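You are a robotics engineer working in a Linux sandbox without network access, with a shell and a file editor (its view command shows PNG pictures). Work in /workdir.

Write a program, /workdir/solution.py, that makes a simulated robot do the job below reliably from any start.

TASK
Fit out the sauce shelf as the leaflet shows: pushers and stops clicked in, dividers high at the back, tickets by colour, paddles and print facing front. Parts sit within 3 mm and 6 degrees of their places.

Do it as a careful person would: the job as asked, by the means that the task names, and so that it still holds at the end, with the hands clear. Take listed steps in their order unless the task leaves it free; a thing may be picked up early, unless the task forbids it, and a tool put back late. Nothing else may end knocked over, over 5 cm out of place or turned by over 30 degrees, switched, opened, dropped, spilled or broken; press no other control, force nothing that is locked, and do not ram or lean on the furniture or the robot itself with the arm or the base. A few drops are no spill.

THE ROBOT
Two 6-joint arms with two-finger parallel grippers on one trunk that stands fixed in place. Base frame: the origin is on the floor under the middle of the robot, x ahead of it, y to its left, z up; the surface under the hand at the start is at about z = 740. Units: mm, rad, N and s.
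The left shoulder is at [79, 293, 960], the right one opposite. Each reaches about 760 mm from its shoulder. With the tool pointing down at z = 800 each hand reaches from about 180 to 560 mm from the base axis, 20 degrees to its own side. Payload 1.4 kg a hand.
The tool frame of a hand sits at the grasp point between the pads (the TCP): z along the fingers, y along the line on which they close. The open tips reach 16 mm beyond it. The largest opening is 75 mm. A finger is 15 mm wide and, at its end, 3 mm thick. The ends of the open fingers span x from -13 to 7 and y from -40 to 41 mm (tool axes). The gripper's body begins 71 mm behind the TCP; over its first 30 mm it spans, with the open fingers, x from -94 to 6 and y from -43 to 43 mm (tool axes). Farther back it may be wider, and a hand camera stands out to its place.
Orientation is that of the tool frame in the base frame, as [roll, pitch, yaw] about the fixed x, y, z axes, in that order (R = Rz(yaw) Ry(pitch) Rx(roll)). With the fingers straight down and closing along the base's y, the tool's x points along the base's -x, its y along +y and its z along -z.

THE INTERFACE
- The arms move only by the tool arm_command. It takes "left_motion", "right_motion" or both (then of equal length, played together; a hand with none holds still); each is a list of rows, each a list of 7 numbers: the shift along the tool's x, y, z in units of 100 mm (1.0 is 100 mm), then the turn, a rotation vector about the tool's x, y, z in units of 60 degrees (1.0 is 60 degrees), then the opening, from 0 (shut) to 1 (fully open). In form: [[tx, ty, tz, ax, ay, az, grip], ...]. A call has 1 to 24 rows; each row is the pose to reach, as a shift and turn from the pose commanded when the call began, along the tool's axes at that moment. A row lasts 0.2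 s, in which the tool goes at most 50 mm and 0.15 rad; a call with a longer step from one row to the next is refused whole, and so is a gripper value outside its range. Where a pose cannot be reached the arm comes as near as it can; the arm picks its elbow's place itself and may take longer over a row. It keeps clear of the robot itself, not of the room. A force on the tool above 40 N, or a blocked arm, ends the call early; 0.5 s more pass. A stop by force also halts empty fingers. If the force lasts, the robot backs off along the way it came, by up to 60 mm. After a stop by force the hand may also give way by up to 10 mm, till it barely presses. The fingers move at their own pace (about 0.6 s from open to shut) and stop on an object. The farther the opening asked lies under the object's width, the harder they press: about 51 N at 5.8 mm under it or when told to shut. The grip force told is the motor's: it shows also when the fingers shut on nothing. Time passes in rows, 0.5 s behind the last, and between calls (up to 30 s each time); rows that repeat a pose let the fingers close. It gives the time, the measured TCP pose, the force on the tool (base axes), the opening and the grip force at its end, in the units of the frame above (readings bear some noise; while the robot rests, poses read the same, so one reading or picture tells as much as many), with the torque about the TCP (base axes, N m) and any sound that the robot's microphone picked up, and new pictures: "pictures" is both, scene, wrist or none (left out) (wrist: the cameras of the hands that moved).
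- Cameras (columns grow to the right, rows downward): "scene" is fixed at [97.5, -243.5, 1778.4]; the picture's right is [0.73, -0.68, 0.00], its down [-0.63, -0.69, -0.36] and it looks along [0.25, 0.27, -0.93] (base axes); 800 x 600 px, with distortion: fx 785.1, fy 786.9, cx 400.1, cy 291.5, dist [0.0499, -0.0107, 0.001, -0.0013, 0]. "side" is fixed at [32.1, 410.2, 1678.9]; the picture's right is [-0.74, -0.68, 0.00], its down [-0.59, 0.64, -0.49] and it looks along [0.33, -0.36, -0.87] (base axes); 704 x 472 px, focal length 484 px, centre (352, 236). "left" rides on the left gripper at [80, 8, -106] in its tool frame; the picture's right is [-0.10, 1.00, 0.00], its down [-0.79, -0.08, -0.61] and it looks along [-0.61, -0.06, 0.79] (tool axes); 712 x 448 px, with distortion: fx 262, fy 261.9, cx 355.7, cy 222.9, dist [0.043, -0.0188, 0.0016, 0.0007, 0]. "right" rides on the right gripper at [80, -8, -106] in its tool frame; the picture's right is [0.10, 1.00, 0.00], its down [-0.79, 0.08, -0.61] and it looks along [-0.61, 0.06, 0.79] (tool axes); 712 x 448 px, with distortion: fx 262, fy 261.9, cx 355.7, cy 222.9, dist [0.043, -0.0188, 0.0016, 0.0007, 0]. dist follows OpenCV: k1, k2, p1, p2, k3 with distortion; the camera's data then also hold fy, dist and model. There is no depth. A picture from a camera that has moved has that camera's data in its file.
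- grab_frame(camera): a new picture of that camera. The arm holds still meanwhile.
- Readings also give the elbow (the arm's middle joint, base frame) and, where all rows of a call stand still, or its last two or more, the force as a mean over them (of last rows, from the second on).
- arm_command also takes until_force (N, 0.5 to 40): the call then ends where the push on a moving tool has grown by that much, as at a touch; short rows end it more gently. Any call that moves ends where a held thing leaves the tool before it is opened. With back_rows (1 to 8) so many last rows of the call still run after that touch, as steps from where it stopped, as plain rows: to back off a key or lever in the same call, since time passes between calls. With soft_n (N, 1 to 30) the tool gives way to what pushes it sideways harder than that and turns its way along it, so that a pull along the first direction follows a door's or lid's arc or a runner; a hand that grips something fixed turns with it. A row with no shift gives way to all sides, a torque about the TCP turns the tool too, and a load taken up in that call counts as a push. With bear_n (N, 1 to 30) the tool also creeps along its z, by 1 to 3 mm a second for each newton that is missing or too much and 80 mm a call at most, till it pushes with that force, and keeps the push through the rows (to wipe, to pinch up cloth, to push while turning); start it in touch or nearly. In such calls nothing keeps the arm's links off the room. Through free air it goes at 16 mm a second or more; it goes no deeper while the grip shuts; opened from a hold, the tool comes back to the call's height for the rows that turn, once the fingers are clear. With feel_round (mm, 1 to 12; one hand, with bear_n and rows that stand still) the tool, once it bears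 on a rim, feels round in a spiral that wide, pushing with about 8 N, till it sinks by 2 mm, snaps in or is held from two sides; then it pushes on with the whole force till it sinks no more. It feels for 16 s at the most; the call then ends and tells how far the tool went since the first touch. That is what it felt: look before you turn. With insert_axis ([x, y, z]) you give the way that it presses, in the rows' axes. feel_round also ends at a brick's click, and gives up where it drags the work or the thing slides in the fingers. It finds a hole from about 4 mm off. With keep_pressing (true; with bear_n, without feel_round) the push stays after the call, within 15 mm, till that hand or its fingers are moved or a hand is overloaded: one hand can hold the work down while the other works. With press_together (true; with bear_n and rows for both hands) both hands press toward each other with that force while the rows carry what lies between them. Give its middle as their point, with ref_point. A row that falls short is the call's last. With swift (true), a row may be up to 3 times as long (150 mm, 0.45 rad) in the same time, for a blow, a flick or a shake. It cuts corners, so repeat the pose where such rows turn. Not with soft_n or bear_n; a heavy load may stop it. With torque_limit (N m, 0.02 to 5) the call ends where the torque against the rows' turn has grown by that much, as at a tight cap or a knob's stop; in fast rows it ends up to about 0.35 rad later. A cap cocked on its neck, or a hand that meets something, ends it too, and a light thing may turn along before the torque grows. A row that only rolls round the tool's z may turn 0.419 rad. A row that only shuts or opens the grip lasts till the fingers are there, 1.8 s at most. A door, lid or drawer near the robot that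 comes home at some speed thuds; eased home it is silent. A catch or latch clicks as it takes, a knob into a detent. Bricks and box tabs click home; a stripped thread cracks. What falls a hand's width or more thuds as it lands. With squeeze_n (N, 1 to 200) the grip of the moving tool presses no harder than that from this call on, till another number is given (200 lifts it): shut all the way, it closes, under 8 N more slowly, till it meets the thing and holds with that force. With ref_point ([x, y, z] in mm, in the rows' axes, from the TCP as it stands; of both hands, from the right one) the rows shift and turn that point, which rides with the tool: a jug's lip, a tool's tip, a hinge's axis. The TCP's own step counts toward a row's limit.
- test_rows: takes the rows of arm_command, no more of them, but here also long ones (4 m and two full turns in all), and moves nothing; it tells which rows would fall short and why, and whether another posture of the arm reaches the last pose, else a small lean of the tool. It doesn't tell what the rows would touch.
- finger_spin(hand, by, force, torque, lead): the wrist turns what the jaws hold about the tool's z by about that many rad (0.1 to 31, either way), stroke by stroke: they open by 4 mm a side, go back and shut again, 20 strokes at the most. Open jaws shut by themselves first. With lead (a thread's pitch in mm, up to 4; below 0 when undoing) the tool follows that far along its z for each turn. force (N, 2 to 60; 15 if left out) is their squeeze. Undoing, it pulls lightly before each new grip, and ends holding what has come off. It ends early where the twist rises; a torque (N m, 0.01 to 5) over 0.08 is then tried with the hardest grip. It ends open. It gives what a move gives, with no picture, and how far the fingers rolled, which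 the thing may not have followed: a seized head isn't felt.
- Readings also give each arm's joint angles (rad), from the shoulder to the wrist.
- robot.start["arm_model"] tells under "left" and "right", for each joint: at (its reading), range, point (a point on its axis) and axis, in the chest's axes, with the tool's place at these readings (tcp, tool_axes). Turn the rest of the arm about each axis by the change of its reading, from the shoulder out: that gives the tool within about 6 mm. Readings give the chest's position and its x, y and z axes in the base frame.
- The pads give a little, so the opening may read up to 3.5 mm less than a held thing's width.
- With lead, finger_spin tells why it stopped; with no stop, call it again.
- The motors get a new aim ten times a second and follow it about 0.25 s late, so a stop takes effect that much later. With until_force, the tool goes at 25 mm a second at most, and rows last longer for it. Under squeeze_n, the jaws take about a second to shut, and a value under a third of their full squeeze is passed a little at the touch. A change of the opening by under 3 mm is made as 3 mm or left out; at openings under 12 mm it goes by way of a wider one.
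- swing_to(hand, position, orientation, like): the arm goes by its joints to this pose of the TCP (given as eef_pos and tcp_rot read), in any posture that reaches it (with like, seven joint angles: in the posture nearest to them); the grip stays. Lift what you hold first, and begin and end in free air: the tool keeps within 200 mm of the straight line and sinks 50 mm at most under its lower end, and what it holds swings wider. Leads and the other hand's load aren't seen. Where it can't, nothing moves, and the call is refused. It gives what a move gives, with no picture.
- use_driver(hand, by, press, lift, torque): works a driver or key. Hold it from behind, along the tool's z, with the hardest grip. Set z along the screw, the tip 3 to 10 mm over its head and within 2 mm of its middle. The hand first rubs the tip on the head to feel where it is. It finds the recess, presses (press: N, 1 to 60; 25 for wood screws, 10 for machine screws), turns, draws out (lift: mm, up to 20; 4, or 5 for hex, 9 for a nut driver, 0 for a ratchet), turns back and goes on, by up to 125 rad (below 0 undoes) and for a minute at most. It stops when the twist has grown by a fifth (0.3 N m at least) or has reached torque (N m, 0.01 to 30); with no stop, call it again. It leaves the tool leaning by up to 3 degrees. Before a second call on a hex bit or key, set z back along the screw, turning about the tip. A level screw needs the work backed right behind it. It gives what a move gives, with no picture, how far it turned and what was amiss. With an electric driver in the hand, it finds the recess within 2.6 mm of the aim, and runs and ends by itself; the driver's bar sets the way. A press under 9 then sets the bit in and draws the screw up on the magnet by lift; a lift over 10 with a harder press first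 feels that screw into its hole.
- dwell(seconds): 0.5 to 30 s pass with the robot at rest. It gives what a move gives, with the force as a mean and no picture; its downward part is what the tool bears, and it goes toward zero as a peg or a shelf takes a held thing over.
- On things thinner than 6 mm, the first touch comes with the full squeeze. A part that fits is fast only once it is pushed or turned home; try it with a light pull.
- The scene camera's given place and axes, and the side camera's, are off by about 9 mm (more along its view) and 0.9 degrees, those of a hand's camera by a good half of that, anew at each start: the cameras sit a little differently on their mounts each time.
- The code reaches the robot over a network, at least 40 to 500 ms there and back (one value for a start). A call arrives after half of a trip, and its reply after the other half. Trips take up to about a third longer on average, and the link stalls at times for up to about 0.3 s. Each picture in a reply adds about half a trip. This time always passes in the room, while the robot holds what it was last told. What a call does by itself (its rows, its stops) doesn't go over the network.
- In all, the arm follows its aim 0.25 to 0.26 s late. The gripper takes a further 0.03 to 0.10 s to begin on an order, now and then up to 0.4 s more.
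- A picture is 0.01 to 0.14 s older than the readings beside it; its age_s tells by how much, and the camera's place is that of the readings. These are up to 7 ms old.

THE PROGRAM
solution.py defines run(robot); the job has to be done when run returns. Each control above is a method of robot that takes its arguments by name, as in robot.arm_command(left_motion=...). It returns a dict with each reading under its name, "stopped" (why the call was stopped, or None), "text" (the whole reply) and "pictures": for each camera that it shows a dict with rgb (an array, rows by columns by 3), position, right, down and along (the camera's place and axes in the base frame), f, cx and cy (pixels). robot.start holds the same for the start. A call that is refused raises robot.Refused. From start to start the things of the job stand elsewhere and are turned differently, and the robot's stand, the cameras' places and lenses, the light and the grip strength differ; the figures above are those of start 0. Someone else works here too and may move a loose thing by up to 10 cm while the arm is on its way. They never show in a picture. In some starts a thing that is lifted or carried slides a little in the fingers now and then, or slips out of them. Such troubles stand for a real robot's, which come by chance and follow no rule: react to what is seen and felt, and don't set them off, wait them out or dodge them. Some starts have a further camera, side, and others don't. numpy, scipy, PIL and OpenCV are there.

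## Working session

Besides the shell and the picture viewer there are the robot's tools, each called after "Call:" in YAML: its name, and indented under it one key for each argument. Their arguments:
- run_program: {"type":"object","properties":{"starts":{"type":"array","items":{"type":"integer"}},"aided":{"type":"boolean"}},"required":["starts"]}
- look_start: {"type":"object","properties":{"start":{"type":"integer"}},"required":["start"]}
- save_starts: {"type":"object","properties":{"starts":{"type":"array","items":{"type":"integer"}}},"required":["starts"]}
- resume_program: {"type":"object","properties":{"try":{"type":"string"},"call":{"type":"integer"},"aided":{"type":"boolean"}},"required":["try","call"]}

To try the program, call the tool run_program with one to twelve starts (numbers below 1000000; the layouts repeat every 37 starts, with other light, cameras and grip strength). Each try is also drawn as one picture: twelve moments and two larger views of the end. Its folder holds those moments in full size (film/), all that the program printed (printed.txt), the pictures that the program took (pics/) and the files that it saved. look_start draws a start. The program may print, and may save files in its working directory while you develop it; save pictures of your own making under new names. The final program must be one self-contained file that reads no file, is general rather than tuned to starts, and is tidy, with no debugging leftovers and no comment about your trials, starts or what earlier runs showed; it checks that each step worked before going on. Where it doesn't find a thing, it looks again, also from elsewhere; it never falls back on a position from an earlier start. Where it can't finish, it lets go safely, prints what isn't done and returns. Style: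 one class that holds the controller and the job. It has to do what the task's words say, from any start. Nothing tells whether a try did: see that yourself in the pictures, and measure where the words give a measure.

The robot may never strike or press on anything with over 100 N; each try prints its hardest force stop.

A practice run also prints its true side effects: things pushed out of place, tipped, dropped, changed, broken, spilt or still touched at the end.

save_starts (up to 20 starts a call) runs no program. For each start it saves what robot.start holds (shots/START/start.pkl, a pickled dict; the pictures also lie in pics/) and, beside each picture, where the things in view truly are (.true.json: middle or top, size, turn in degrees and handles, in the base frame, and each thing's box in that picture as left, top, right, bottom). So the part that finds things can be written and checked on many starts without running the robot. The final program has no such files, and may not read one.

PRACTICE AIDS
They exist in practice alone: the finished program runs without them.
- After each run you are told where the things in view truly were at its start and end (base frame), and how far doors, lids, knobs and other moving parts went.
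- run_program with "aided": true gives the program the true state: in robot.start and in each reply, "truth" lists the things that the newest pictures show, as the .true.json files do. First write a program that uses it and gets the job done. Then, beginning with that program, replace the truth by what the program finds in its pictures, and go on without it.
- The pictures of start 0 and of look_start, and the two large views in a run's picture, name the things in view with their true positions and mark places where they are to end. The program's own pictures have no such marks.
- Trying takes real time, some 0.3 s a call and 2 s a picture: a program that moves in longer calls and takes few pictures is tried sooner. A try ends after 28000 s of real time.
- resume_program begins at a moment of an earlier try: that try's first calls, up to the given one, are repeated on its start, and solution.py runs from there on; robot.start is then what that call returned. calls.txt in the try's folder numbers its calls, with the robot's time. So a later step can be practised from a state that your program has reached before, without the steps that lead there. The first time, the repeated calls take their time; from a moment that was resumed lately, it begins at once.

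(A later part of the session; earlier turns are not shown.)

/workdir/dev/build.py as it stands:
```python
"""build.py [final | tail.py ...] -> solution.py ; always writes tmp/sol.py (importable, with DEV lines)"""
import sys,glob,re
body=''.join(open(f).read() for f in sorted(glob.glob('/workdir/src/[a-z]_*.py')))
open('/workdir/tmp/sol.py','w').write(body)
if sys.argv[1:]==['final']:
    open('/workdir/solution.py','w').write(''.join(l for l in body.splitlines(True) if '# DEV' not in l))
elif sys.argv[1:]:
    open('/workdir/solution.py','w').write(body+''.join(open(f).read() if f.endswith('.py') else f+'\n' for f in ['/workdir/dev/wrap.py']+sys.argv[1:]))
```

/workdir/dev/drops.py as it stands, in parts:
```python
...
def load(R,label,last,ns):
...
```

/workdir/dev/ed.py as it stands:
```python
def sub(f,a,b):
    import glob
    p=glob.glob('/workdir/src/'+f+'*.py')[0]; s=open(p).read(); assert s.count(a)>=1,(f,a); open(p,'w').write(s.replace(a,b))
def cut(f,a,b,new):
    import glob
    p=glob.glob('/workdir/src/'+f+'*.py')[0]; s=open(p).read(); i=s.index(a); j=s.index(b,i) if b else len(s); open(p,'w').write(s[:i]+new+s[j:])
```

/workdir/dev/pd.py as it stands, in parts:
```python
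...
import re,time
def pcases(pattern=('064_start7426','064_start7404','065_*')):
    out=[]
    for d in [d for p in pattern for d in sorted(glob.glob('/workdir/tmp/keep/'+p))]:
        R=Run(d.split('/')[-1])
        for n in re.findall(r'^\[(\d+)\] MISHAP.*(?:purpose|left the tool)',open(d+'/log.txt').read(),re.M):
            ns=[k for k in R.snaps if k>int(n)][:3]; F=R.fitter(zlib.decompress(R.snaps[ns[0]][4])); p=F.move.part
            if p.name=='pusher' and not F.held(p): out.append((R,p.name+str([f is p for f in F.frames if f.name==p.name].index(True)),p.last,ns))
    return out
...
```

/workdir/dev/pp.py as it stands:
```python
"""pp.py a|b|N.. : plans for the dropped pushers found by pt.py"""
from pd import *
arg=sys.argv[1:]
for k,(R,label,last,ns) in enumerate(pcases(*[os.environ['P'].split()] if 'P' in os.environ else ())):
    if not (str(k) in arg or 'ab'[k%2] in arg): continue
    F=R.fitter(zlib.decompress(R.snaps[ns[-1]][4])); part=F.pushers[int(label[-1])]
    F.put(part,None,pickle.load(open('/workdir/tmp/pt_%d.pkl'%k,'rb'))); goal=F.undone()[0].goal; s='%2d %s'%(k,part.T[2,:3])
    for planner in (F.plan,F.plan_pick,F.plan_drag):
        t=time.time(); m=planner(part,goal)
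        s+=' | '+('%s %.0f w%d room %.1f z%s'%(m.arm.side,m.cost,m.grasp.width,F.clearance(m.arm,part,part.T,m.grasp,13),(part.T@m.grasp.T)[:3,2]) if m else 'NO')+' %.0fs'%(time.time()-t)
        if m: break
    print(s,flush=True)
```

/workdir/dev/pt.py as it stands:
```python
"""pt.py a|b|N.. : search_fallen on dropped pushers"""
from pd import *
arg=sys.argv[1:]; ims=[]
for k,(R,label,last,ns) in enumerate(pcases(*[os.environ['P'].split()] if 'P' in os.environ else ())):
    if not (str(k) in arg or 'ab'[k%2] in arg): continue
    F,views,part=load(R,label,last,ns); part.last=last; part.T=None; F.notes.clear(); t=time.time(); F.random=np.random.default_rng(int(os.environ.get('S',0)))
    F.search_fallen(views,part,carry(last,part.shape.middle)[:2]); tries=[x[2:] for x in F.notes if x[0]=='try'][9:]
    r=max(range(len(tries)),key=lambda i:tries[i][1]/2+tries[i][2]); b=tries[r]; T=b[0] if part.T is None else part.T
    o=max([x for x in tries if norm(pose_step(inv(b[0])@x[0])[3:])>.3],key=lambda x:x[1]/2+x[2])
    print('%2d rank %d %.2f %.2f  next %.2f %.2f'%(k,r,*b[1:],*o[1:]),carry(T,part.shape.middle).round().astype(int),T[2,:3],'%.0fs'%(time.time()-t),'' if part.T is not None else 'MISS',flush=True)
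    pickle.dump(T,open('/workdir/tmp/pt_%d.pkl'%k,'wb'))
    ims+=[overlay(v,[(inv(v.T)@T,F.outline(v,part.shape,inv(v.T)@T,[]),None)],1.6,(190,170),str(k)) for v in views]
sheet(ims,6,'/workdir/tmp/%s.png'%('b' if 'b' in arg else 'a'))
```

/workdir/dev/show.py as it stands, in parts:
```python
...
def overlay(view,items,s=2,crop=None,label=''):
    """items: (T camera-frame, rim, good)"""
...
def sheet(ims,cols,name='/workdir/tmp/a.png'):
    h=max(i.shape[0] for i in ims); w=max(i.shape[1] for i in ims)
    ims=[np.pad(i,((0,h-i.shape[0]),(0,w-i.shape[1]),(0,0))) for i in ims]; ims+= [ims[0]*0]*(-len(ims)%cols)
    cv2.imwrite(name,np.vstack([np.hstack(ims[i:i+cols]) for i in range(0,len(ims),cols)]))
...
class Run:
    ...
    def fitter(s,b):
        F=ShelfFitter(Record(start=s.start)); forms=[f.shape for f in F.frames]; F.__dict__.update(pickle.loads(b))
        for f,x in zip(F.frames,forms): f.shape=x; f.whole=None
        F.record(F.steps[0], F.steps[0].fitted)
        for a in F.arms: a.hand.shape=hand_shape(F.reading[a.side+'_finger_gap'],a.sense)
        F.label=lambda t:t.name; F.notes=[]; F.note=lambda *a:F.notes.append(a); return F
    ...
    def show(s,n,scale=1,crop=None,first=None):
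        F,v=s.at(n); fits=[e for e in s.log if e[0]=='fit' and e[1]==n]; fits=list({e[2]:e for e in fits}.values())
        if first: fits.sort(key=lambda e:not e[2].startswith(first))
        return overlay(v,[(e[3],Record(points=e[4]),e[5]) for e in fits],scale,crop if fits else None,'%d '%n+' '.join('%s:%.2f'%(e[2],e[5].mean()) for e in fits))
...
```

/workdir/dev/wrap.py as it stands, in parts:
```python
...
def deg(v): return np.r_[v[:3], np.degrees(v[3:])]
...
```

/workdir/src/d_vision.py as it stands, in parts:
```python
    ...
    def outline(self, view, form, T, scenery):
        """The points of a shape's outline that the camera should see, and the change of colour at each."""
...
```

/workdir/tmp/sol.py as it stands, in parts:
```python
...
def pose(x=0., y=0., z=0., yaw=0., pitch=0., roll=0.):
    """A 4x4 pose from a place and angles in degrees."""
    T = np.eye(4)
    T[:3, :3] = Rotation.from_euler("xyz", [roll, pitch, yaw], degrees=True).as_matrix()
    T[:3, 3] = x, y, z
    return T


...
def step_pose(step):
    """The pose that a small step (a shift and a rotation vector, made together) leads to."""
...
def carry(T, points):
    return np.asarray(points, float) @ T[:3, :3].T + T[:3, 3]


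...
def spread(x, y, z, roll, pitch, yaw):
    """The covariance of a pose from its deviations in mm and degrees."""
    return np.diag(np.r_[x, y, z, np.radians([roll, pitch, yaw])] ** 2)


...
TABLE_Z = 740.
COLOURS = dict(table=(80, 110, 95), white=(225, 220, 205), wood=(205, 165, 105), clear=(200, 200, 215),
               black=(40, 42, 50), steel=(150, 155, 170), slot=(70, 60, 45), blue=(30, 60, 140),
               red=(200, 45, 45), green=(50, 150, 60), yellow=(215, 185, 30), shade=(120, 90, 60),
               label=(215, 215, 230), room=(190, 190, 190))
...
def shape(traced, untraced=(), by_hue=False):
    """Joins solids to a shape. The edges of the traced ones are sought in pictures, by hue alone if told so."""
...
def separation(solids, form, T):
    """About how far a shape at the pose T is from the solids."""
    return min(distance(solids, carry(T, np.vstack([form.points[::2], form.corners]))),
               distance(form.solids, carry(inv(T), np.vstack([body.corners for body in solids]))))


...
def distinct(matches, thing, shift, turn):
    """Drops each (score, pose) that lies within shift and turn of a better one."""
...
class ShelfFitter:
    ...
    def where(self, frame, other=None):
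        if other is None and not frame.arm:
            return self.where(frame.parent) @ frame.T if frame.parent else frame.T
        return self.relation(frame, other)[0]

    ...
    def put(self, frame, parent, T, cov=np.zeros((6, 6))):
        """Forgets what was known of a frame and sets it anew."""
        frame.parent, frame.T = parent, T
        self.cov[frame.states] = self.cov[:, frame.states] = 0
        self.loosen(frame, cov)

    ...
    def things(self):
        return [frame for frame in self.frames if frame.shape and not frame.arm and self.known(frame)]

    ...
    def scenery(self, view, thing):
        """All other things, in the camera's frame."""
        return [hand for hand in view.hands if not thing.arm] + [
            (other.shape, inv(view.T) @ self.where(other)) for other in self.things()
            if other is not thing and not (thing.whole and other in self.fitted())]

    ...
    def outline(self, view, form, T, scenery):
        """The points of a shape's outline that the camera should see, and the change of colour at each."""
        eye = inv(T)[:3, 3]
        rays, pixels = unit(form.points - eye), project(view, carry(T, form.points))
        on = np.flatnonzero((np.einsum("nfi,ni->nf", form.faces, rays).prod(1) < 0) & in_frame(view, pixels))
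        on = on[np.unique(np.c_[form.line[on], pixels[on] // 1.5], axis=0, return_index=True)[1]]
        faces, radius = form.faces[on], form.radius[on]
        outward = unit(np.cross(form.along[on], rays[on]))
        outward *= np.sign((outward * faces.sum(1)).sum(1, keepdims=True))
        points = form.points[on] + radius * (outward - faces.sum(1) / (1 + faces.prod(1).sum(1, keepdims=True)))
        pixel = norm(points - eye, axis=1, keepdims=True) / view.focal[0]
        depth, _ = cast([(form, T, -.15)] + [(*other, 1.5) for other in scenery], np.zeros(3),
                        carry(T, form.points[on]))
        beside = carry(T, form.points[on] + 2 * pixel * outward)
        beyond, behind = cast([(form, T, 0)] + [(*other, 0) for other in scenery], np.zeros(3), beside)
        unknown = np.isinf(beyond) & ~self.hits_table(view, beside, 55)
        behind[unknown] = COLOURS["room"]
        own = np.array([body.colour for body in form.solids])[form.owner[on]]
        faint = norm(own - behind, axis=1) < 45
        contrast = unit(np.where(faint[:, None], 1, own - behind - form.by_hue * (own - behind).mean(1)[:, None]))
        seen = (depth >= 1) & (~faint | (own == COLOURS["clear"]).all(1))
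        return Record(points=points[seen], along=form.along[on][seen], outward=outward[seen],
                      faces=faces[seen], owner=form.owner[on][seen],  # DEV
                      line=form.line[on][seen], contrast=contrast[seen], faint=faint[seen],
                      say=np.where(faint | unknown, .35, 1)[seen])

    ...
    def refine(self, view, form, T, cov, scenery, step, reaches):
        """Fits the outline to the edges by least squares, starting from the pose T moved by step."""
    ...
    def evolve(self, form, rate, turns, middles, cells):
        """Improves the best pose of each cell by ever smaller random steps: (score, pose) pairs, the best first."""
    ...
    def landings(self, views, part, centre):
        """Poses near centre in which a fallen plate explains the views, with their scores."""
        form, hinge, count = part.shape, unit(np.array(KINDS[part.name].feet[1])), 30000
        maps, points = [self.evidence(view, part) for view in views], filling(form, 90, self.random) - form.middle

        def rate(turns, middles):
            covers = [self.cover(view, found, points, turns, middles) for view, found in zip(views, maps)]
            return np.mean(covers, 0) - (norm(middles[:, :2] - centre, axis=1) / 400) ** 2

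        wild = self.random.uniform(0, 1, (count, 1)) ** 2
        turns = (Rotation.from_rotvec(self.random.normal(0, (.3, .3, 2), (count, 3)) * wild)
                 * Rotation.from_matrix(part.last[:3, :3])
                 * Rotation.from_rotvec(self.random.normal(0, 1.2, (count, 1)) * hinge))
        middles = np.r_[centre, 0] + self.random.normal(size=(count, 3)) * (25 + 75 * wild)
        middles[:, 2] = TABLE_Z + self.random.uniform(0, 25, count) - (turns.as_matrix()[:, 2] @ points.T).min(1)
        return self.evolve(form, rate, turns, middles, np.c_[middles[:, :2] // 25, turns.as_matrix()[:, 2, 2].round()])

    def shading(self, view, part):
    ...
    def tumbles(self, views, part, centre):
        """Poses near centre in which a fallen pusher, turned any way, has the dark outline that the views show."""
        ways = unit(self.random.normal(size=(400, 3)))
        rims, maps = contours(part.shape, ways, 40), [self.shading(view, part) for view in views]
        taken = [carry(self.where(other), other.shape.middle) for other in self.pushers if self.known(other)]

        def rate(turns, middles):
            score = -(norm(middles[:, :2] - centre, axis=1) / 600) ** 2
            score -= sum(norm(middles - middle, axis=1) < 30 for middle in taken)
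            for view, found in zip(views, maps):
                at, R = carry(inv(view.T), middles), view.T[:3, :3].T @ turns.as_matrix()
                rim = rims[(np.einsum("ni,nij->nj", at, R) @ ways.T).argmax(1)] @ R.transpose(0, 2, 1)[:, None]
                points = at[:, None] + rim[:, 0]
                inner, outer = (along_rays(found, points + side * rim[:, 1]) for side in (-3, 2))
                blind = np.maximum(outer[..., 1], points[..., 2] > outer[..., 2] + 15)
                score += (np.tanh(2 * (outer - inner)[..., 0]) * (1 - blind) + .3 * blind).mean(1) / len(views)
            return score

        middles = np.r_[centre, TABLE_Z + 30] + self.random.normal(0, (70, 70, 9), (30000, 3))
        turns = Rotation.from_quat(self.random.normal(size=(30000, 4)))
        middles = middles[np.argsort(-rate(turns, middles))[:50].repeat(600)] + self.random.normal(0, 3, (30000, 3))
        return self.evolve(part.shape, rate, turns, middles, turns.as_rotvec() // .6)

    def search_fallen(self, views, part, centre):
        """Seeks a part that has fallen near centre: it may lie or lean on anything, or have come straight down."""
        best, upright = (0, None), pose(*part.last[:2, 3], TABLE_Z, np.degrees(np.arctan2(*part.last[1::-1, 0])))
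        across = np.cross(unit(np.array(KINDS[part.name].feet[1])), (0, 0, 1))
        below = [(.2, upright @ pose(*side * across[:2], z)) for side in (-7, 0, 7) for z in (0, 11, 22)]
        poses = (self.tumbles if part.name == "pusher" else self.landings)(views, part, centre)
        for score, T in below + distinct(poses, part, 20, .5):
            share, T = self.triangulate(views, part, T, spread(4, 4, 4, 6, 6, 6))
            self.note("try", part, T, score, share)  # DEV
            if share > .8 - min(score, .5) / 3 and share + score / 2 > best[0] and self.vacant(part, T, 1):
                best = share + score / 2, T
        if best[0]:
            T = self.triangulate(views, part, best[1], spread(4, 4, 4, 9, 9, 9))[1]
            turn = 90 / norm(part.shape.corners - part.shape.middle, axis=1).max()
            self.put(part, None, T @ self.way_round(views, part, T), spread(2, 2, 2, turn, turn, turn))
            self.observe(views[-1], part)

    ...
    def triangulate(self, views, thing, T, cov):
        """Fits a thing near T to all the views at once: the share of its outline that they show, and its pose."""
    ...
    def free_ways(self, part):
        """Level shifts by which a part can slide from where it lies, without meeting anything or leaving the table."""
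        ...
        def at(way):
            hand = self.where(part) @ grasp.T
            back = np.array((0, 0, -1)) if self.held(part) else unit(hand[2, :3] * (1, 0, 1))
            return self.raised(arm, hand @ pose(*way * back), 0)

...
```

```bash
cd /workdir && export OMP_NUM_THREADS=1; python dev/show.py 066_start7432 full 103 108 113 202; cp tmp/a.png tmp/b.png; python dev/show.py 066_start7406 full 260 265 270 275; grep -n "" tmp/keep/066_start7406/log.txt | awk -F'[][]' '$2>=95 && $2<=123 || $2>=254 && $2<=310' | grep -v "fit rack\|fit shelf" | cut -c1-150 | head -50
```

```text
96:[95] MARK 0
99:[100]   fit pusher1 BAD sh 0.50 n 153 blur 5.1 chi 24 [  6.03   3.29 -12.96   2.9   -3.15   1.14]
100:[100]   fit pusher1 BAD sh 0.42 n 157 blur 8.5 chi 15 [-6.43 25.36  0.    2.15 -0.27  4.17]
104:[105]   fit pusher1 BAD sh 0.69 n 139 blur 5.5 chi 6 [ 0.71 -0.16  2.92  3.5  -3.71  4.37]
105:[105]   fit pusher1 BAD sh 0.70 n 140 blur 9.6 chi 4 [ 0.82 -0.08  2.81  3.48 -3.64  4.59]
109:[110]   fit pusher1 BAD sh 0.20 n 172 blur 0.7 chi 32 [-0.75 -1.23 -0.71 -0.34 -0.24 -1.72]
110:[110]   fit pusher1 BAD sh 0.29 n 171 blur 7.3 chi 8 [ 6.11 -7.37  0.83  0.68  1.1   8.69]
111:[110]    try pusher1 [ 564.83 -184.36  740.  ] [0. 0. 1.] 0.60 0.56
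112:[110]    try pusher1 [ 583.25 -159.86  760.78] [-0.26  0.97  0.  ] 0.55 0.57
113:[113]    try pusher1 [423.24  87.57 760.78] [-0.26  0.97  0.  ] 0.43 0.60
114:[113]    try pusher1 [398.43  70.76 760.78] [-0.26 -0.97  0.  ] 0.41 0.66
115:[113]    try pusher1 [398.43 113.24 760.78] [-0.26  0.97  0.  ] 0.41 0.83
116:[113]    try pusher1 [ 439.93 -166.    759.55] [-0.98 -0.   -0.18] 0.46 0.61
117:[113]   fit pusher1 OK  sh 0.83 n 77 blur 4.4 chi 0 [-1.82 -0.45  2.99 -0.29  1.13  0.  ]
127:[123]    try pusher1 [387.2  106.69 736.1 ] [ 0.95 -0.04 -0.3 ] 0.34 0.77
128:[123]   fit pusher1 OK  sh 0.87 n 30 blur 3.2 chi 3 [-0.44 -1.23 -0.84  2.76 -0.4   0.58]
129:[123] move pusher0 right cost 11.20 [ 1.42  0.   39.37] [-0.13  0.   -0.99] to [ 248.33 -160.76  740.  ] [ 0.5  -0.87  0.  ] False
232:[254]   fit pusher1 OK  sh 0.83 n 29 blur 0.4 chi 5 [ 0.64 -1.94 -0.47  0.85 -0.11  1.31]
233:[254]    try pusher1 [478.01   7.   769.14] [-0.75  0.19  0.64] 0.37 0.57
234:[254]    try pusher1 [440.57  20.73 799.47] [ 0.91  0.42 -0.01] 0.35 0.70
235:[254]    try pusher1 [481.31  19.99 760.78] [0.05 0.06 1.  ] 0.35 0.80
236:[254]   fit pusher1 OK  sh 0.99 n 47 blur 2.2 chi 28 [ 5.48 -8.62 -2.28 -4.73 -2.56 -1.48]
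237:[254] MISHAP there is no pusher that a hand can bring to its place
238:[260] MARK 2
241:[264]   fit pusher1 OK  sh 0.99 n 85 blur 4.2 chi 8 [ 0.86 -3.05 -6.03  1.49  5.48 -3.98]
247:[270]    try pusher1 [ 586.88 -165.21  760.78] [-0.26  0.97  0.  ] 0.64 0.58
248:[270]    try pusher1 [ 548.85 -205.24  760.78] [-0.26 -0.97  0.  ] 0.64 0.72
249:[270]    try pusher1 [ 561.08 -179.01  740.  ] [0. 0. 1.] 0.62 0.69
250:[270]    try pusher1 [ 577.03 -150.83  760.78] [-0.26  0.97  0.  ] 0.59 0.62
251:[270]    try pusher1 [ 564.03 -207.85  760.78] [-0.26 -0.97  0.  ] 0.58 0.67
252:[270]    try pusher1 [ 558.85 -229.24  760.78] [-0.26 -0.97  0.  ] 0.43 0.56
253:[270]   fit pusher1 BAD sh 0.60 n 104 blur 4.3 chi 4 [ 5.75 -1.66  2.16 -2.2  -8.29  0.  ]
254:[270] move pusher1 right cost 82.02 [-23.6 -19.1  29. ] [ 0.5   0.87 -0.  ] to [ -0.76 -81.57  34.78] [ 0.    0.97 -0.26] False
257:[275]   fit pusher1 BAD sh 0.30 n 155 blur 0.6 chi 10 [-1.74  0.42  0.13  0.11  0.36  0.05]
258:[275]   fit pusher1 BAD sh 0.39 n 140 blur 9.8 chi 8 [  4.05  -2.95 -12.01  -0.93  -4.04   0.07]
259:[275] MISHAP the pusher isn't where it was
260:[281] MARK 2
263:[284]   fit pusher1 BAD sh 0.67 n 144 blur 3.1 chi 9 [-6.83  0.1  -1.87  1.58  0.98  5.44]
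264:[284]   fit pusher1 BAD sh 0.67 n 144 blur 6.4 chi 7 [-10.27  -1.59  -1.78   1.16   0.87   5.5 ]
267:[287]   fit pusher1 BAD sh 0.46 n 122 blur 0.7 chi 1 [-0.39 -0.01 -0.01 -0.03  0.13  0.58]
268:[287]   fit pusher1 BAD sh 0.54 n 122 blur 6.3 chi 1 [-2.82  0.34 -0.69  0.98  3.16  0.47]
272:[290]   fit pusher1 BAD sh 0.24 n 94 blur 1.0 chi 3 [-1.46 -0.5  -0.01 -0.26 -0.03  0.64]
273:[290]   fit pusher1 BAD sh 0.48 n 103 blur 6.0 chi 10 [ -2.94   0.08  11.03  -4.23 -11.71   0.38]
274:[293]    try pusher1 [ 439.93 -164.    759.55] [-0.98 -0.   -0.18] 0.46 0.65
275:[293]    try pusher1 [421.24  89.57 760.78] [-0.26  0.97  0.  ] 0.42 0.60
276:[293]    try pusher1 [396.43  74.76 760.78] [-0.26 -0.97  0.  ] 0.41 0.64
277:[293]    try pusher1 [396.43 115.24 760.78] [-0.26  0.97  0.  ] 0.41 0.83
278:[293]   fit pusher1 OK  sh 0.85 n 73 blur 4.3 chi 0 [-0.83 -0.19  2.73 -0.23  0.88  0.  ]
287:[303]    try pusher1 [ 587.17 -166.09  760.78] [-0.26  0.97  0.  ] 0.63 0.80
288:[303]    try pusher1 [ 594.84 -192.99  760.78] [-0.26  0.97  0.  ] 0.62 0.64
```

View /workdir/tmp/b.png

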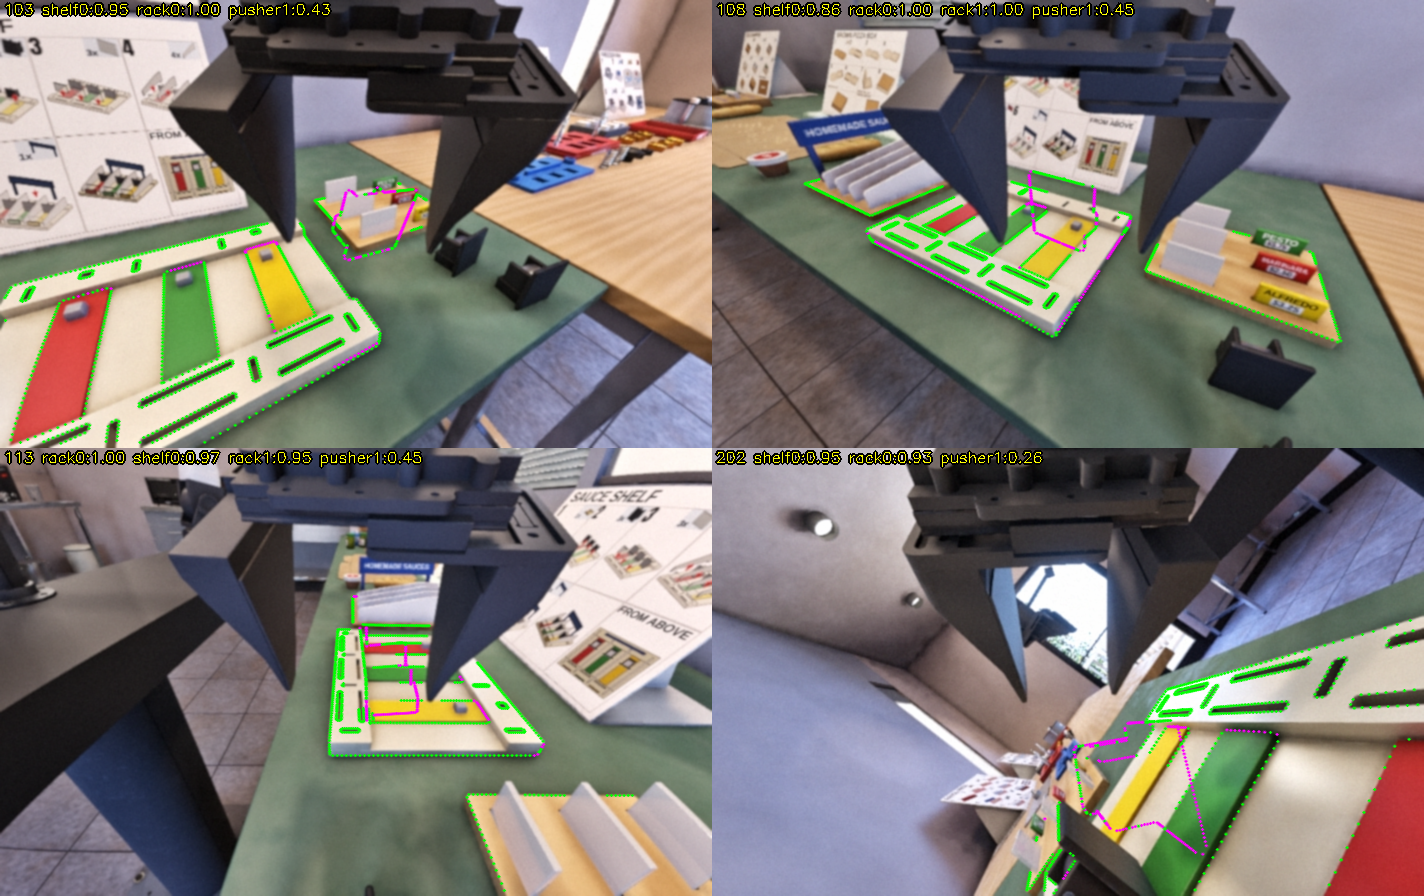

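View /workdir/tmp/a.png

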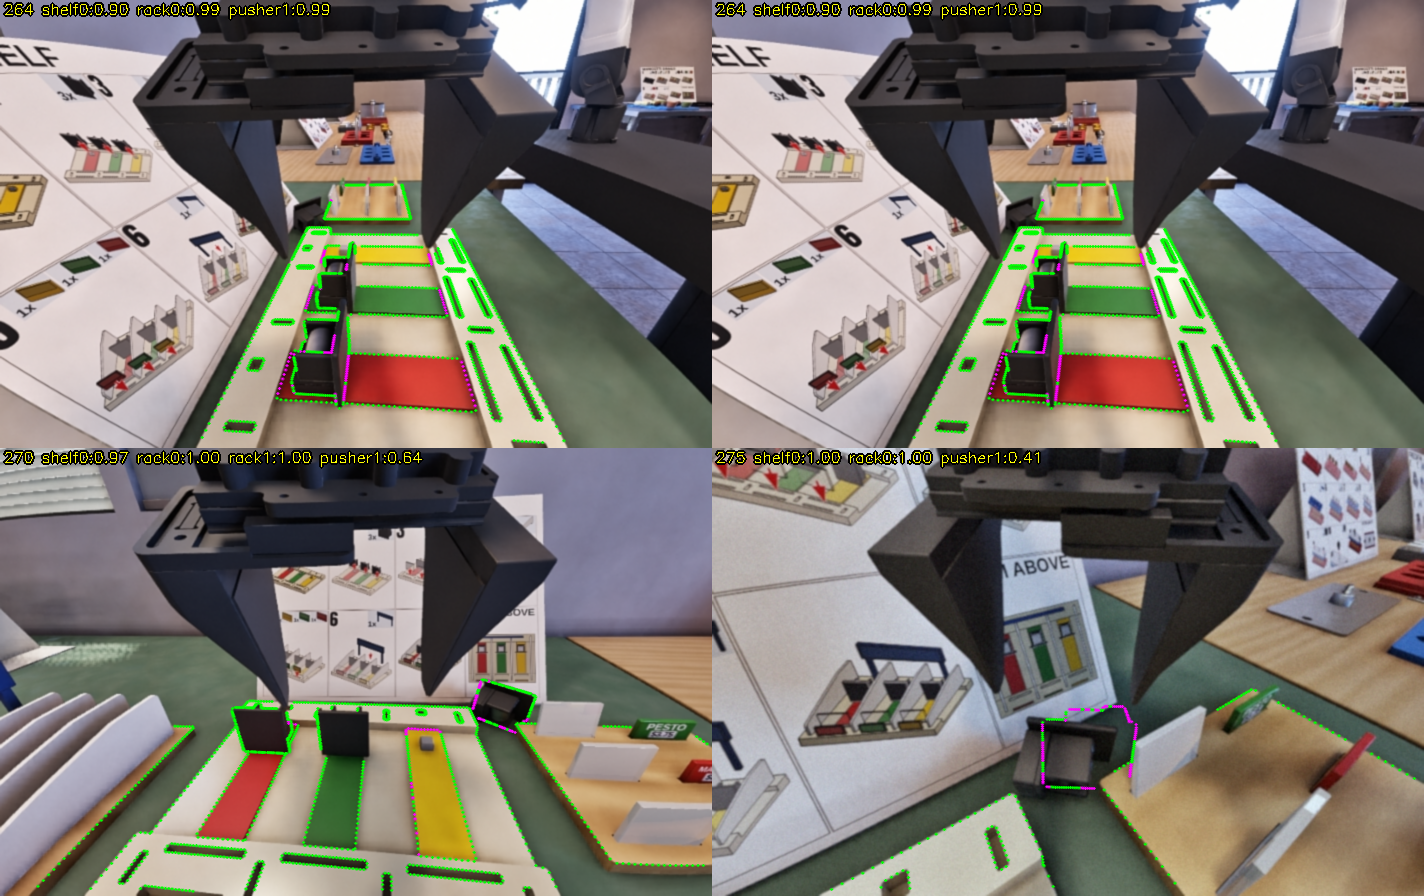

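```bash
cd /workdir && export OMP_NUM_THREADS=1 P='066_*'; cd dev; (python pt.py a > ../tmp/o1.txt & python pt.py b > ../tmp/o2.txt; wait); cat ../tmp/o1.txt ../tmp/o2.txt | sort -n
```

```text
 0 rank 0 0.55 0.87  next 0.48 0.42 [ 543 -207  768] [-0.01  0.38  0.92] 4s 
 1 rank 0 0.66 0.91  next 0.55 0.66 [ 517 -171  766] [ 1.    0.08 -0.05] 3s 
 2 rank 0 0.68 0.86  next 0.54 0.51 [ 420 -182  770] [ 0.98  0.17 -0.06] 3s 
 3 rank 0 0.72 0.86  next 0.62 0.55 [484 -96 773] [-0.26 -0.96  0.08] 3s 
 4 rank 1 0.51 0.63  next 0.50 0.46 [ 564 -175  762] [-0.26 -0.96 -0.01] 3s MISS
 5 rank 0 0.63 0.90  next 0.50 0.59 [ 377 -290  767] [-0.04  0.99  0.11] 4s 
 6 rank 0 0.53 0.77  next 0.47 0.63 [566 -13 775] [-0.64 -0.63 -0.43] 3s 
 7 rank 0 0.61 0.95  next 0.50 0.48 [ 407 -149  764] [-0.4   0.92 -0.  ] 4s 
 8 rank 0 0.58 0.93  next 0.43 0.74 [497 103 774] [-1.   -0.01 -0.01] 3s 
 9 rank 0 0.58 0.85  next 0.51 0.49 [523 -60 771] [ 0.97 -0.08  0.24] 3s 
10 rank 0 0.79 0.91  next 0.55 0.53 [413  36 772] [ 0.97  0.2  -0.11] 4s 
11 rank 0 0.60 0.86  next 0.45 0.52 [ 542 -235  770] [-0.92  0.    0.4 ] 3s 
12 rank 0 0.59 0.83  next 0.50 0.51 [450 -32 775] [-0.32 -0.95 -0.02] 4s 
13 rank 3 0.31 0.88  next 0.33 0.00 [385 -88 724] [ 0.97 -0.23  0.1 ] 3s 
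```

View /workdir/tmp/a.png

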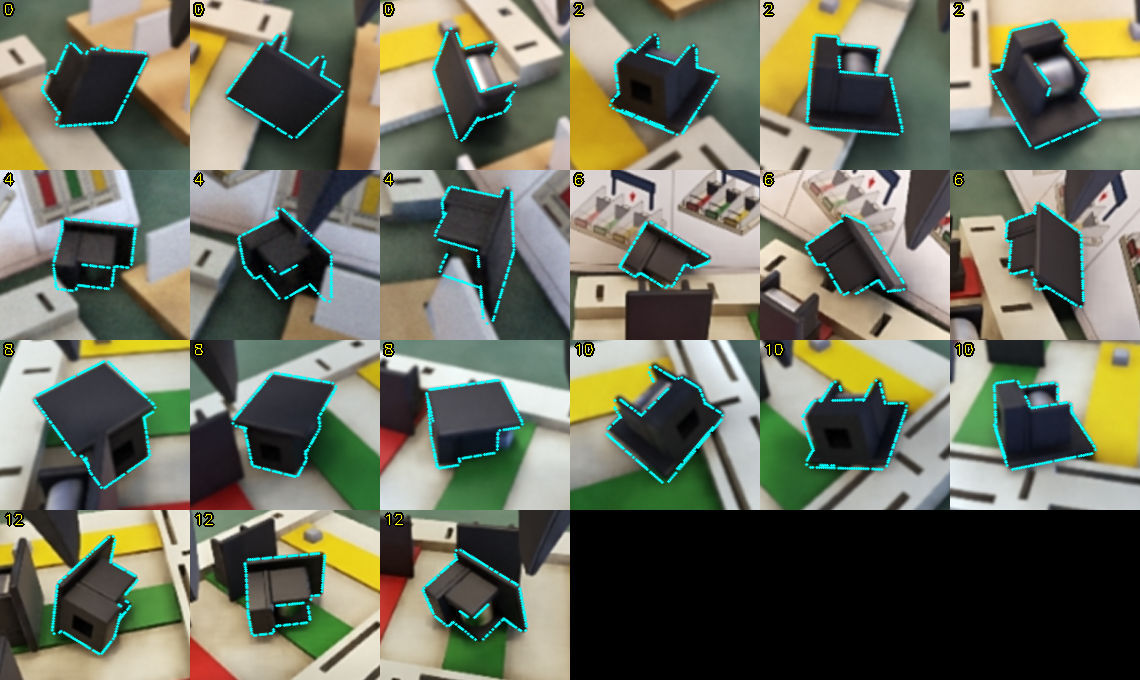

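```bash
cd /workdir && export OMP_NUM_THREADS=1 P='066_*'; cd dev; for S in 1 2 3 4; do S=$S python pt.py 4; done; cat drops.py | head -30; python - <<'E'
from pd import *
R=Run('066_start7406')
ims=[]
for ns in ((100,105,110),(284,287,290),(297,300,303)):
  ns=[min(R.snaps,key=lambda k:abs(k-n)) for n in ns]
  F=R.fitter(zlib.decompress(R.snaps[ns[0]][4])); last=F.pushers[1].last
  F,views,part=load(R,'pusher1',last,ns); part.last=last; part.T=None; F.notes.clear()
  F.search_fallen(views,part,np.array([560,-180]))
  for x in [x[2:] for x in F.notes if x[0]=='try'][9:12]: print(carry(x[0],part.shape.middle),x[0][2,:3],x[1:])
  T=pickle.load(open('/workdir/tmp/pt_4.pkl','rb'))
  T=pose(559,-179,761,yaw=140+90)@pose(roll=-90)@pose(yaw=15)@pose(2.5,0,-29) if 0 else T
  for v in views:
    f=F.refine(v,part.shape,inv(v.T)@T,spread(2,2,2,3,3,3),F.scenery(v,part),np.zeros(6),(5,3,2.5))
    ims.append(overlay(v,[(inv(v.T)@T@step_pose(f.step),f.rim,f.good)],3,(380,300),'%.2f'%f.share))
  print()
sheet(ims,3)
E
```

```text
 4 rank 0 0.52 0.61  next 0.49 0.48 [ 564 -175  762] [-0.26 -0.96 -0.01] 3s MISS
 4 rank 1 0.52 0.60  next 0.50 0.45 [ 563 -175  763] [-0.27 -0.96 -0.01] 3s MISS
 4 rank 0 0.52 0.62  next 0.49 0.49 [ 563 -175  763] [-0.27 -0.96 -0.01] 3s MISS
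 4 rank 0 0.52 0.61  next 0.49 0.46 [ 563 -175  763] [-0.27 -0.96 -0.01] 3s MISS
from show import *
def cases():
    for d in sorted(glob.glob('/workdir/runs/039*')):
        R=Run(d.split('/')[-1])
        for label,last,ns,truth in pickle.load(open(d+'/cases.pkl','rb')): yield R,label,last,ns,truth
def load(R,label,last,ns):
    views=[]
    for n in ns:
        F,v=R.at(n)
        for h in sorted(F.holders,key=lambda h:norm((h.T-v.T)[:3,3])): F.observe(v,h)
        views.append(v)
    part=[f for f in F.frames if f.name==label[:-1]][int(label[-1])]
    return F,views,part
[ 563.25 -174.78  762.44] [-0.26 -0.97 -0.01] (np.float64(0.5338334492718717), np.float64(0.5902190061369393))
[ 538.99 -175.6   780.59] [ 0.72  0.69 -0.  ] (np.float64(0.529162932982874), np.float64(0.43852604530190425))
[ 558.78 -171.63  764.89] [-0.94  0.33  0.04] (np.float64(0.5238677826609411), np.float64(0.46386333174536293))

[ 554.53 -175.96  769.81] [ 0.5   0.38 -0.78] (np.float64(0.5205849846144042), np.float64(0.3981116837866409))
[ 563.13 -184.1   755.95] [-0.6  -0.77  0.23] (np.float64(0.5190470519256147), np.float64(0.41238072938634823))
[ 562.56 -170.03  762.63] [-0.29 -0.96 -0.01] (np.float64(0.5131823690481593), np.float64(0.5735024252293979))

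[ 560.92 -187.04  759.61] [-0.47 -0.88  0.04] (np.float64(0.5417905474790019), np.float64(0.8327126008690253))
[ 583.87 -195.02  755.3 ] [-0.43 -0.08 -0.9 ] (np.float64(0.5349438275253809), np.float64(0.3984910981719638))
[ 567.52 -174.51  761.36] [-0.48  0.88  0.01] (np.float64(0.5316533907244012), np.float64(0.7670006768930466))Traceback (most recent call last):
  File "<stdin>", line 14, in <module>
AttributeError: 'types.SimpleNamespace' object has no attribute 'rim'
```

View /workdir/tmp/a.png

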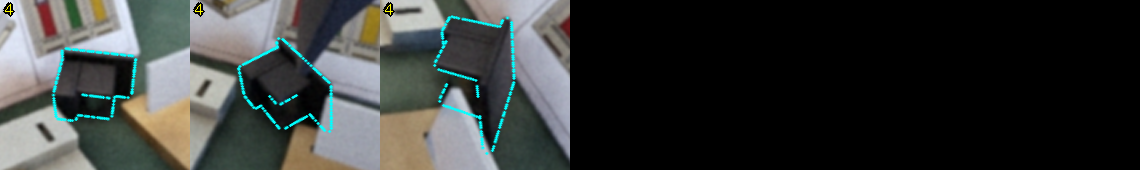

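```bash
cd /workdir/dev && export OMP_NUM_THREADS=1; grep "^\[1[01][05]\]" ../tmp/keep/066_start7406/log.txt | cut -c1-130; python - <<'E'
from pd import *
R=Run('066_start7406')
ims=[]
for ns in ((100,105,110),(284,287,290)):
  ns=[min(R.snaps,key=lambda k:abs(k-n)) for n in ns]
  F=R.fitter(zlib.decompress(R.snaps[ns[0]][4])); last=F.pushers[1].last
  F,views,part=load(R,'pusher1',last,ns); part.last=last; part.T=None; F.notes.clear()
  T=pickle.load(open('/workdir/tmp/pt_4.pkl','rb'))
  for v in views:
    f=F.refine(v,part.shape,inv(v.T)@T,spread(3,3,3,5,5,5),F.scenery(v,part),np.zeros(6),(5,4,3,2.5))
    print(deg(f.step))
    ims.append(overlay(v,[(inv(v.T)@T@step_pose(f.step),f.rim,f.good)],4,(420,380),'%.2f'%f.share))
sheet(ims,3)
E
```

```text
[100]   fit shelf0 OK  sh 0.92 n 341 blur 1.9 chi 1 [-0.65  0.44  0.31 -0.01  0.06  0.15]
[100]   fit rack0 OK  sh 0.97 n 118 blur 0.5 chi 2 [-0.25  0.12 -0.43  0.07  0.05 -0.06]
[100]   fit pusher1 BAD sh 0.50 n 153 blur 5.1 chi 24 [  6.03   3.29 -12.96   2.9   -3.15   1.14]
[100]   fit pusher1 BAD sh 0.42 n 157 blur 8.5 chi 15 [-6.43 25.36  0.    2.15 -0.27  4.17]
[105]   fit rack0 OK  sh 1.00 n 65 blur 1.5 chi 0 [-0.12 -0.4   0.1  -0.07  0.01  0.  ]
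[105]   fit shelf0 OK  sh 0.91 n 996 blur 1.2 chi 1 [ 0.11 -0.16 -0.24 -0.03  0.03 -0.03]
[105]   fit rack1 OK  sh 1.00 n 52 blur 0.3 chi 0 [ 0.05 -0.05 -0.15  0.    0.01 -0.01]
[105]   fit pusher1 BAD sh 0.69 n 139 blur 5.5 chi 6 [ 0.71 -0.16  2.92  3.5  -3.71  4.37]
[105]   fit pusher1 BAD sh 0.70 n 140 blur 9.6 chi 4 [ 0.82 -0.08  2.81  3.48 -3.64  4.59]
[110]   fit rack0 OK  sh 1.00 n 46 blur 1.6 chi 2 [ 0.15  1.4  -0.04  0.19 -0.02  0.06]
[110]   fit shelf0 OK  sh 0.95 n 553 blur 0.4 chi 10 [ 0.49 -0.33 -0.88 -0.23 -0.13 -0.  ]
[110]   fit rack1 OK  sh 1.00 n 34 blur 0.2 chi 1 [-0.12 -0.06 -0.32 -0.01  0.    0.01]
[110]   fit pusher1 BAD sh 0.20 n 172 blur 0.7 chi 32 [-0.75 -1.23 -0.71 -0.34 -0.24 -1.72]
[110]   fit pusher1 BAD sh 0.29 n 171 blur 7.3 chi 8 [ 6.11 -7.37  0.83  0.68  1.1   8.69]
[110]    try pusher1 [ 564.83 -184.36  740.  ] [0. 0. 1.] 0.60 0.56
[110]    try pusher1 [ 583.25 -159.86  760.78] [-0.26  0.97  0.  ] 0.55 0.57
[-1.3   2.82 -0.35  0.32 -0.75  0.03]
[-0.84  1.43 -1.02  0.48 -0.01 -1.06]
[-0.74  0.41 -0.35  0.07  2.53  2.25]
[ 2.31  1.65 -3.89 -0.15 -0.45  0.08]
[ 3.23 -2.98 -1.24  0.8   0.68  1.23]
[ 5.06  0.13 -5.23 -0.65 -2.83 -1.06]
```

View /workdir/tmp/a.png

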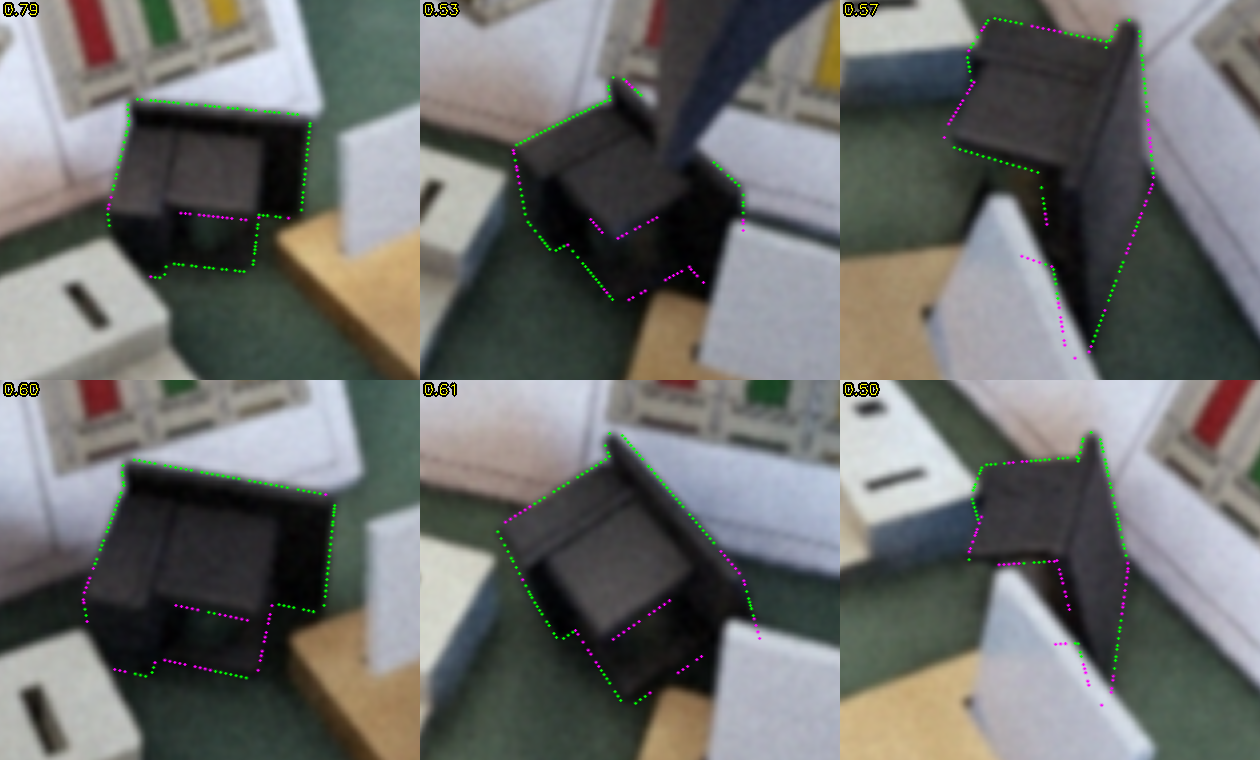

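```bash
cd /workdir && python - <<'E'
import sys; sys.path.insert(0,'dev')
from ed import *
sub('d','''say=np.where(faint | unknown, .35, 1)[seen])''','''say=np.where(faint | unknown | (behind == COLOURS["steel"]).all(1), .35, 1)[seen])''')
sub('d','''        return self.evolve(form, rate, turns, middles, np.c_[middles[:, :2] // 25, turns.as_matrix()[:, 2, 2].round()])
''','''        poses = self.evolve(form, rate, turns, middles, np.c_[middles[:, :2] // 25, turns.as_matrix()[:, 2, 2].round()])
        upright = pose(*part.last[:2, 3], TABLE_Z, np.degrees(np.arctan2(*part.last[1::-1, 0])))
        below = [upright @ pose(side * hinge[1], -side * hinge[0], z) for side in (-7, 0, 7) for z in (0, 11, 22)]
        return [(.2, T) for T in below] + distinct(poses, part, 20, .5)
''')
sub('d','''"""Poses near centre in which a fallen plate explains the views, with their scores."""''','''"""Scored poses near centre in which a fallen plate explains the views, or has come straight down."""''')
sub('d','''"""Poses near centre in which a fallen pusher, turned any way, has the dark outline that the views show."""''','''"""Scored poses near centre in which a fallen pusher, turned any way, has the dark outline seen in the views."""''')
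sub('d','''        return self.evolve(part.shape, rate, turns, middles, turns.as_rotvec() // .6)
''','''        poses = self.evolve(part.shape, rate, turns, middles, turns.as_rotvec() // .6)
        return [(score, T) for score, T in distinct(poses, part, 20, .5) if score > .42]
''')
cut('d','''        """Seeks a part that has fallen near centre''','''            share, T = self.triangulate(views, part, T, spread(4''','''        """Seeks a part that has fallen near centre: it may lie or lean on anything."""
        best, (poses, leniency) = (0, None), (self.tumbles, .55) if part.name == "pusher" else (self.landings, .33)
        for score, T in poses(views, part, centre):
''')
sub('d','share > .8 - min(score, .5) / 3 and','share > .8 - leniency * min(score, .5) and')
s=open('dev/pt.py').read().replace("[9:]\n","\n    if not tries: print(k,'nothing'); continue\n").replace("key=lambda x:x[1]/2+x[2])","key=lambda x:x[1]/2+x[2],default=(0,0,0))"); open('dev/pt.py','w').write(s)
s=open('dev/pd.py').read().replace("'065_*')","'065_*','066_*')"); open('dev/pd.py','w').write(s)
E
python dev/build.py; awk 'length>120 && !/# DEV/' tmp/sol.py; export OMP_NUM_THREADS=1; cd dev; (python pt.py a > ../tmp/o1.txt & python pt.py b > ../tmp/o2.txt; wait); cat ../tmp/o1.txt ../tmp/o2.txt | sort -n
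```

```text
 0 rank 0 0.61 0.83  next 0.52 0.47 [ 405 -210  763] [0.85 0.   0.52] 3s 
 1 rank 0 0.69 0.97  next 0.54 0.68 [ 370 -415  755] [ 1.    0.   -0.02] 3s 
 2 rank 0 0.60 0.94  next 0.43 0.65 [ 489 -237  766] [-0.25  0.92  0.31] 3s 
 3 rank 0 0.53 0.83  next 0.45 0.45 [ 492 -171  775] [ 0.83 -0.12  0.54] 3s 
 4 rank 1 0.43 0.60  next 0.42 0.60 [ 492 -170  775] [ 0.92 -0.04  0.39] 3s 
 5 rank 0 0.60 0.92  next 0.48 0.59 [493 -17 773] [-0.15 -0.99 -0.01] 3s 
 6 rank 0 0.57 0.74  next 0.54 0.58 [ 415 -157  762] [0.98 0.18 0.12] 3s 
 7 rank 0 0.46 0.58  next 0.44 0.41 [ 396 -167  765] [-0.99 -0.13  0.09] 3s 
 8 rank 0 0.69 0.71  next 0.56 0.57 [395  -3 773] [ 0.98 -0.17  0.1 ] 3s 
 9 rank 0 0.49 0.79  next 0.44 0.49 [ 447 -257  768] [0.08 0.32 0.95] 3s 
10 rank 0 0.50 0.60  next 0.46 0.46 [ 420 -276  762] [0.9  0.42 0.15] 3s 
11 rank 0 0.51 0.93  next 0.45 0.55 [ 461 -221  775] [-0.98  0.13 -0.17] 3s 
12 rank 0 0.55 0.76  next 0.51 0.46 [ 550 -101  763] [-0.25  0.97  0.  ] 3s 
13 rank 0 0.44 0.84  next 0.42 0.66 [538 -49 778] [-0.97 -0.02  0.25] 3s 
14 rank 2 0.43 0.88  next 0.43 0.48 [541 -45 779] [-0.95 -0.01  0.31] 3s 
15 rank 0 0.56 0.90  next 0.49 0.61 [505 125 766] [0.99 0.01 0.11] 3s 
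16 rank 0 0.69 0.88  next 0.55 0.56 [ 431 -263  762] [-0.25  0.97  0.  ] 3s 
17 rank 0 0.55 0.84  next 0.45 0.49 [ 474 -223  762] [-0.01 -0.    1.  ] 3s 
18 rank 0 0.73 0.91  next 0.60 0.55 [410   9 772] [0.97 0.17 0.18] 3s 
19 rank 0 0.50 0.80  next 0.46 0.40 [ 515 -211  771] [0.06 0.95 0.29] 3s 
20 rank 0 0.71 0.92  next 0.54 0.66 [ 542 -120  786] [-0.27  0.96  0.04] 3s 
21 rank 1 0.44 0.84  next 0.44 0.46 [ 424 -244  764] [-0.98  0.02 -0.19] 2s 
22 rank 0 0.53 0.93  next 0.50 0.65 [ 411 -207  755] [1.   0.01 0.01] 3s 
23 rank 0 0.61 0.75  next 0.53 0.51 [ 494 -132  765] [1.   0.03 0.03] 3s 
24 rank 0 0.59 0.91  next 0.49 0.50 [531 -45 773] [ 0.97  0.15 -0.2 ] 3s 
25 rank 0 0.72 0.92  next 0.54 0.46 [444 -47 773] [-0.26  0.96  0.07] 3s 
26 rank 0 0.54 0.78  next 0.45 0.48 [519 -55 778] [ 0.24 -0.29  0.92] 3s 
27 rank 0 0.55 0.86  next 0.48 0.41 [ 543 -207  768] [-0.01  0.38  0.92] 3s 
28 rank 0 0.66 0.92  next 0.55 0.63 [ 517 -171  766] [ 1.    0.08 -0.05] 3s 
29 rank 0 0.68 0.86  next 0.54 0.51 [ 420 -182  770] [ 0.98  0.17 -0.06] 3s 
30 rank 0 0.72 0.89  next 0.62 0.55 [484 -96 773] [-0.26 -0.96  0.08] 3s 
31 rank 1 0.51 0.67  next 0.51 0.46 [ 563 -175  763] [-0.27 -0.96 -0.01] 3s 
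32 rank 0 0.63 0.90  next 0.50 0.60 [ 377 -290  767] [-0.04  0.99  0.11] 3s 
33 rank 0 0.53 0.75  next 0.47 0.58 [566 -13 775] [-0.65 -0.63 -0.43] 3s 
34 rank 0 0.61 0.95  next 0.50 0.48 [ 407 -149  764] [-0.4   0.92 -0.  ] 3s 
35 rank 0 0.58 0.94  next 0.43 0.74 [497 103 774] [-1.   -0.01 -0.01] 3s 
36 rank 0 0.58 0.85  next 0.51 0.49 [523 -60 771] [ 0.97 -0.08  0.24] 3s 
37 rank 0 0.79 0.91  next 0.55 0.53 [413  36 772] [ 0.97  0.2  -0.11] 3s 
38 rank 0 0.60 0.85  next 0.49 0.54 [ 542 -235  770] [-0.92  0.    0.4 ] 3s 
39 rank 0 0.59 0.85  next 0.50 0.53 [450 -32 775] [-0.32 -0.95 -0.02] 3s 
40 nothing
```

```bash
cd /workdir && sed -i 's/if score > .42\]/if score > .4]/' src/d_vision.py && python dev/build.py && export OMP_NUM_THREADS=1; cd dev; python pp.py 31 > ../tmp/o1.txt & python - <<'E'
from pd import *
R,label,last,ns=pcases()[2]
F=R.fitter(zlib.decompress(R.snaps[ns[-1]][4])); part=F.pushers[int(label[-1])]
F.put(part,None,pickle.load(open('/workdir/tmp/pt_2.pkl','rb')))
print(F.free_ways(part))
place=part.T
for th in F.things():
    if th is not part: 
        s=separation(part.shape.solids, th.shape, inv(place) @ F.where(th))
        if s<30: print(th.name,s)
ims=[]
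for n in ns:
    F2,v=R.at(n); ims.append(overlay(v,[(inv(v.T)@place,F.outline(v,part.shape,inv(v.T)@place,[]),None)],2,(420,380)))
sheet(ims,3)
E
wait; cat ../tmp/o1.txt
```

```text
[array([-33.08,  11.42,   0.  ]), array([-31.47, -15.32,   0.  ]), array([-58.45, -28.44,   0.  ]), array([-89.92, -43.76,   0.  ])]
shelf 11.143827620714063
rack -0.7734550289893107
stop 3.6007767162068305
31 [-0.27 -0.96 -0.01] | right 43 w34 room 5.9 z[ 0.51  0.24 -0.83] 2s
```

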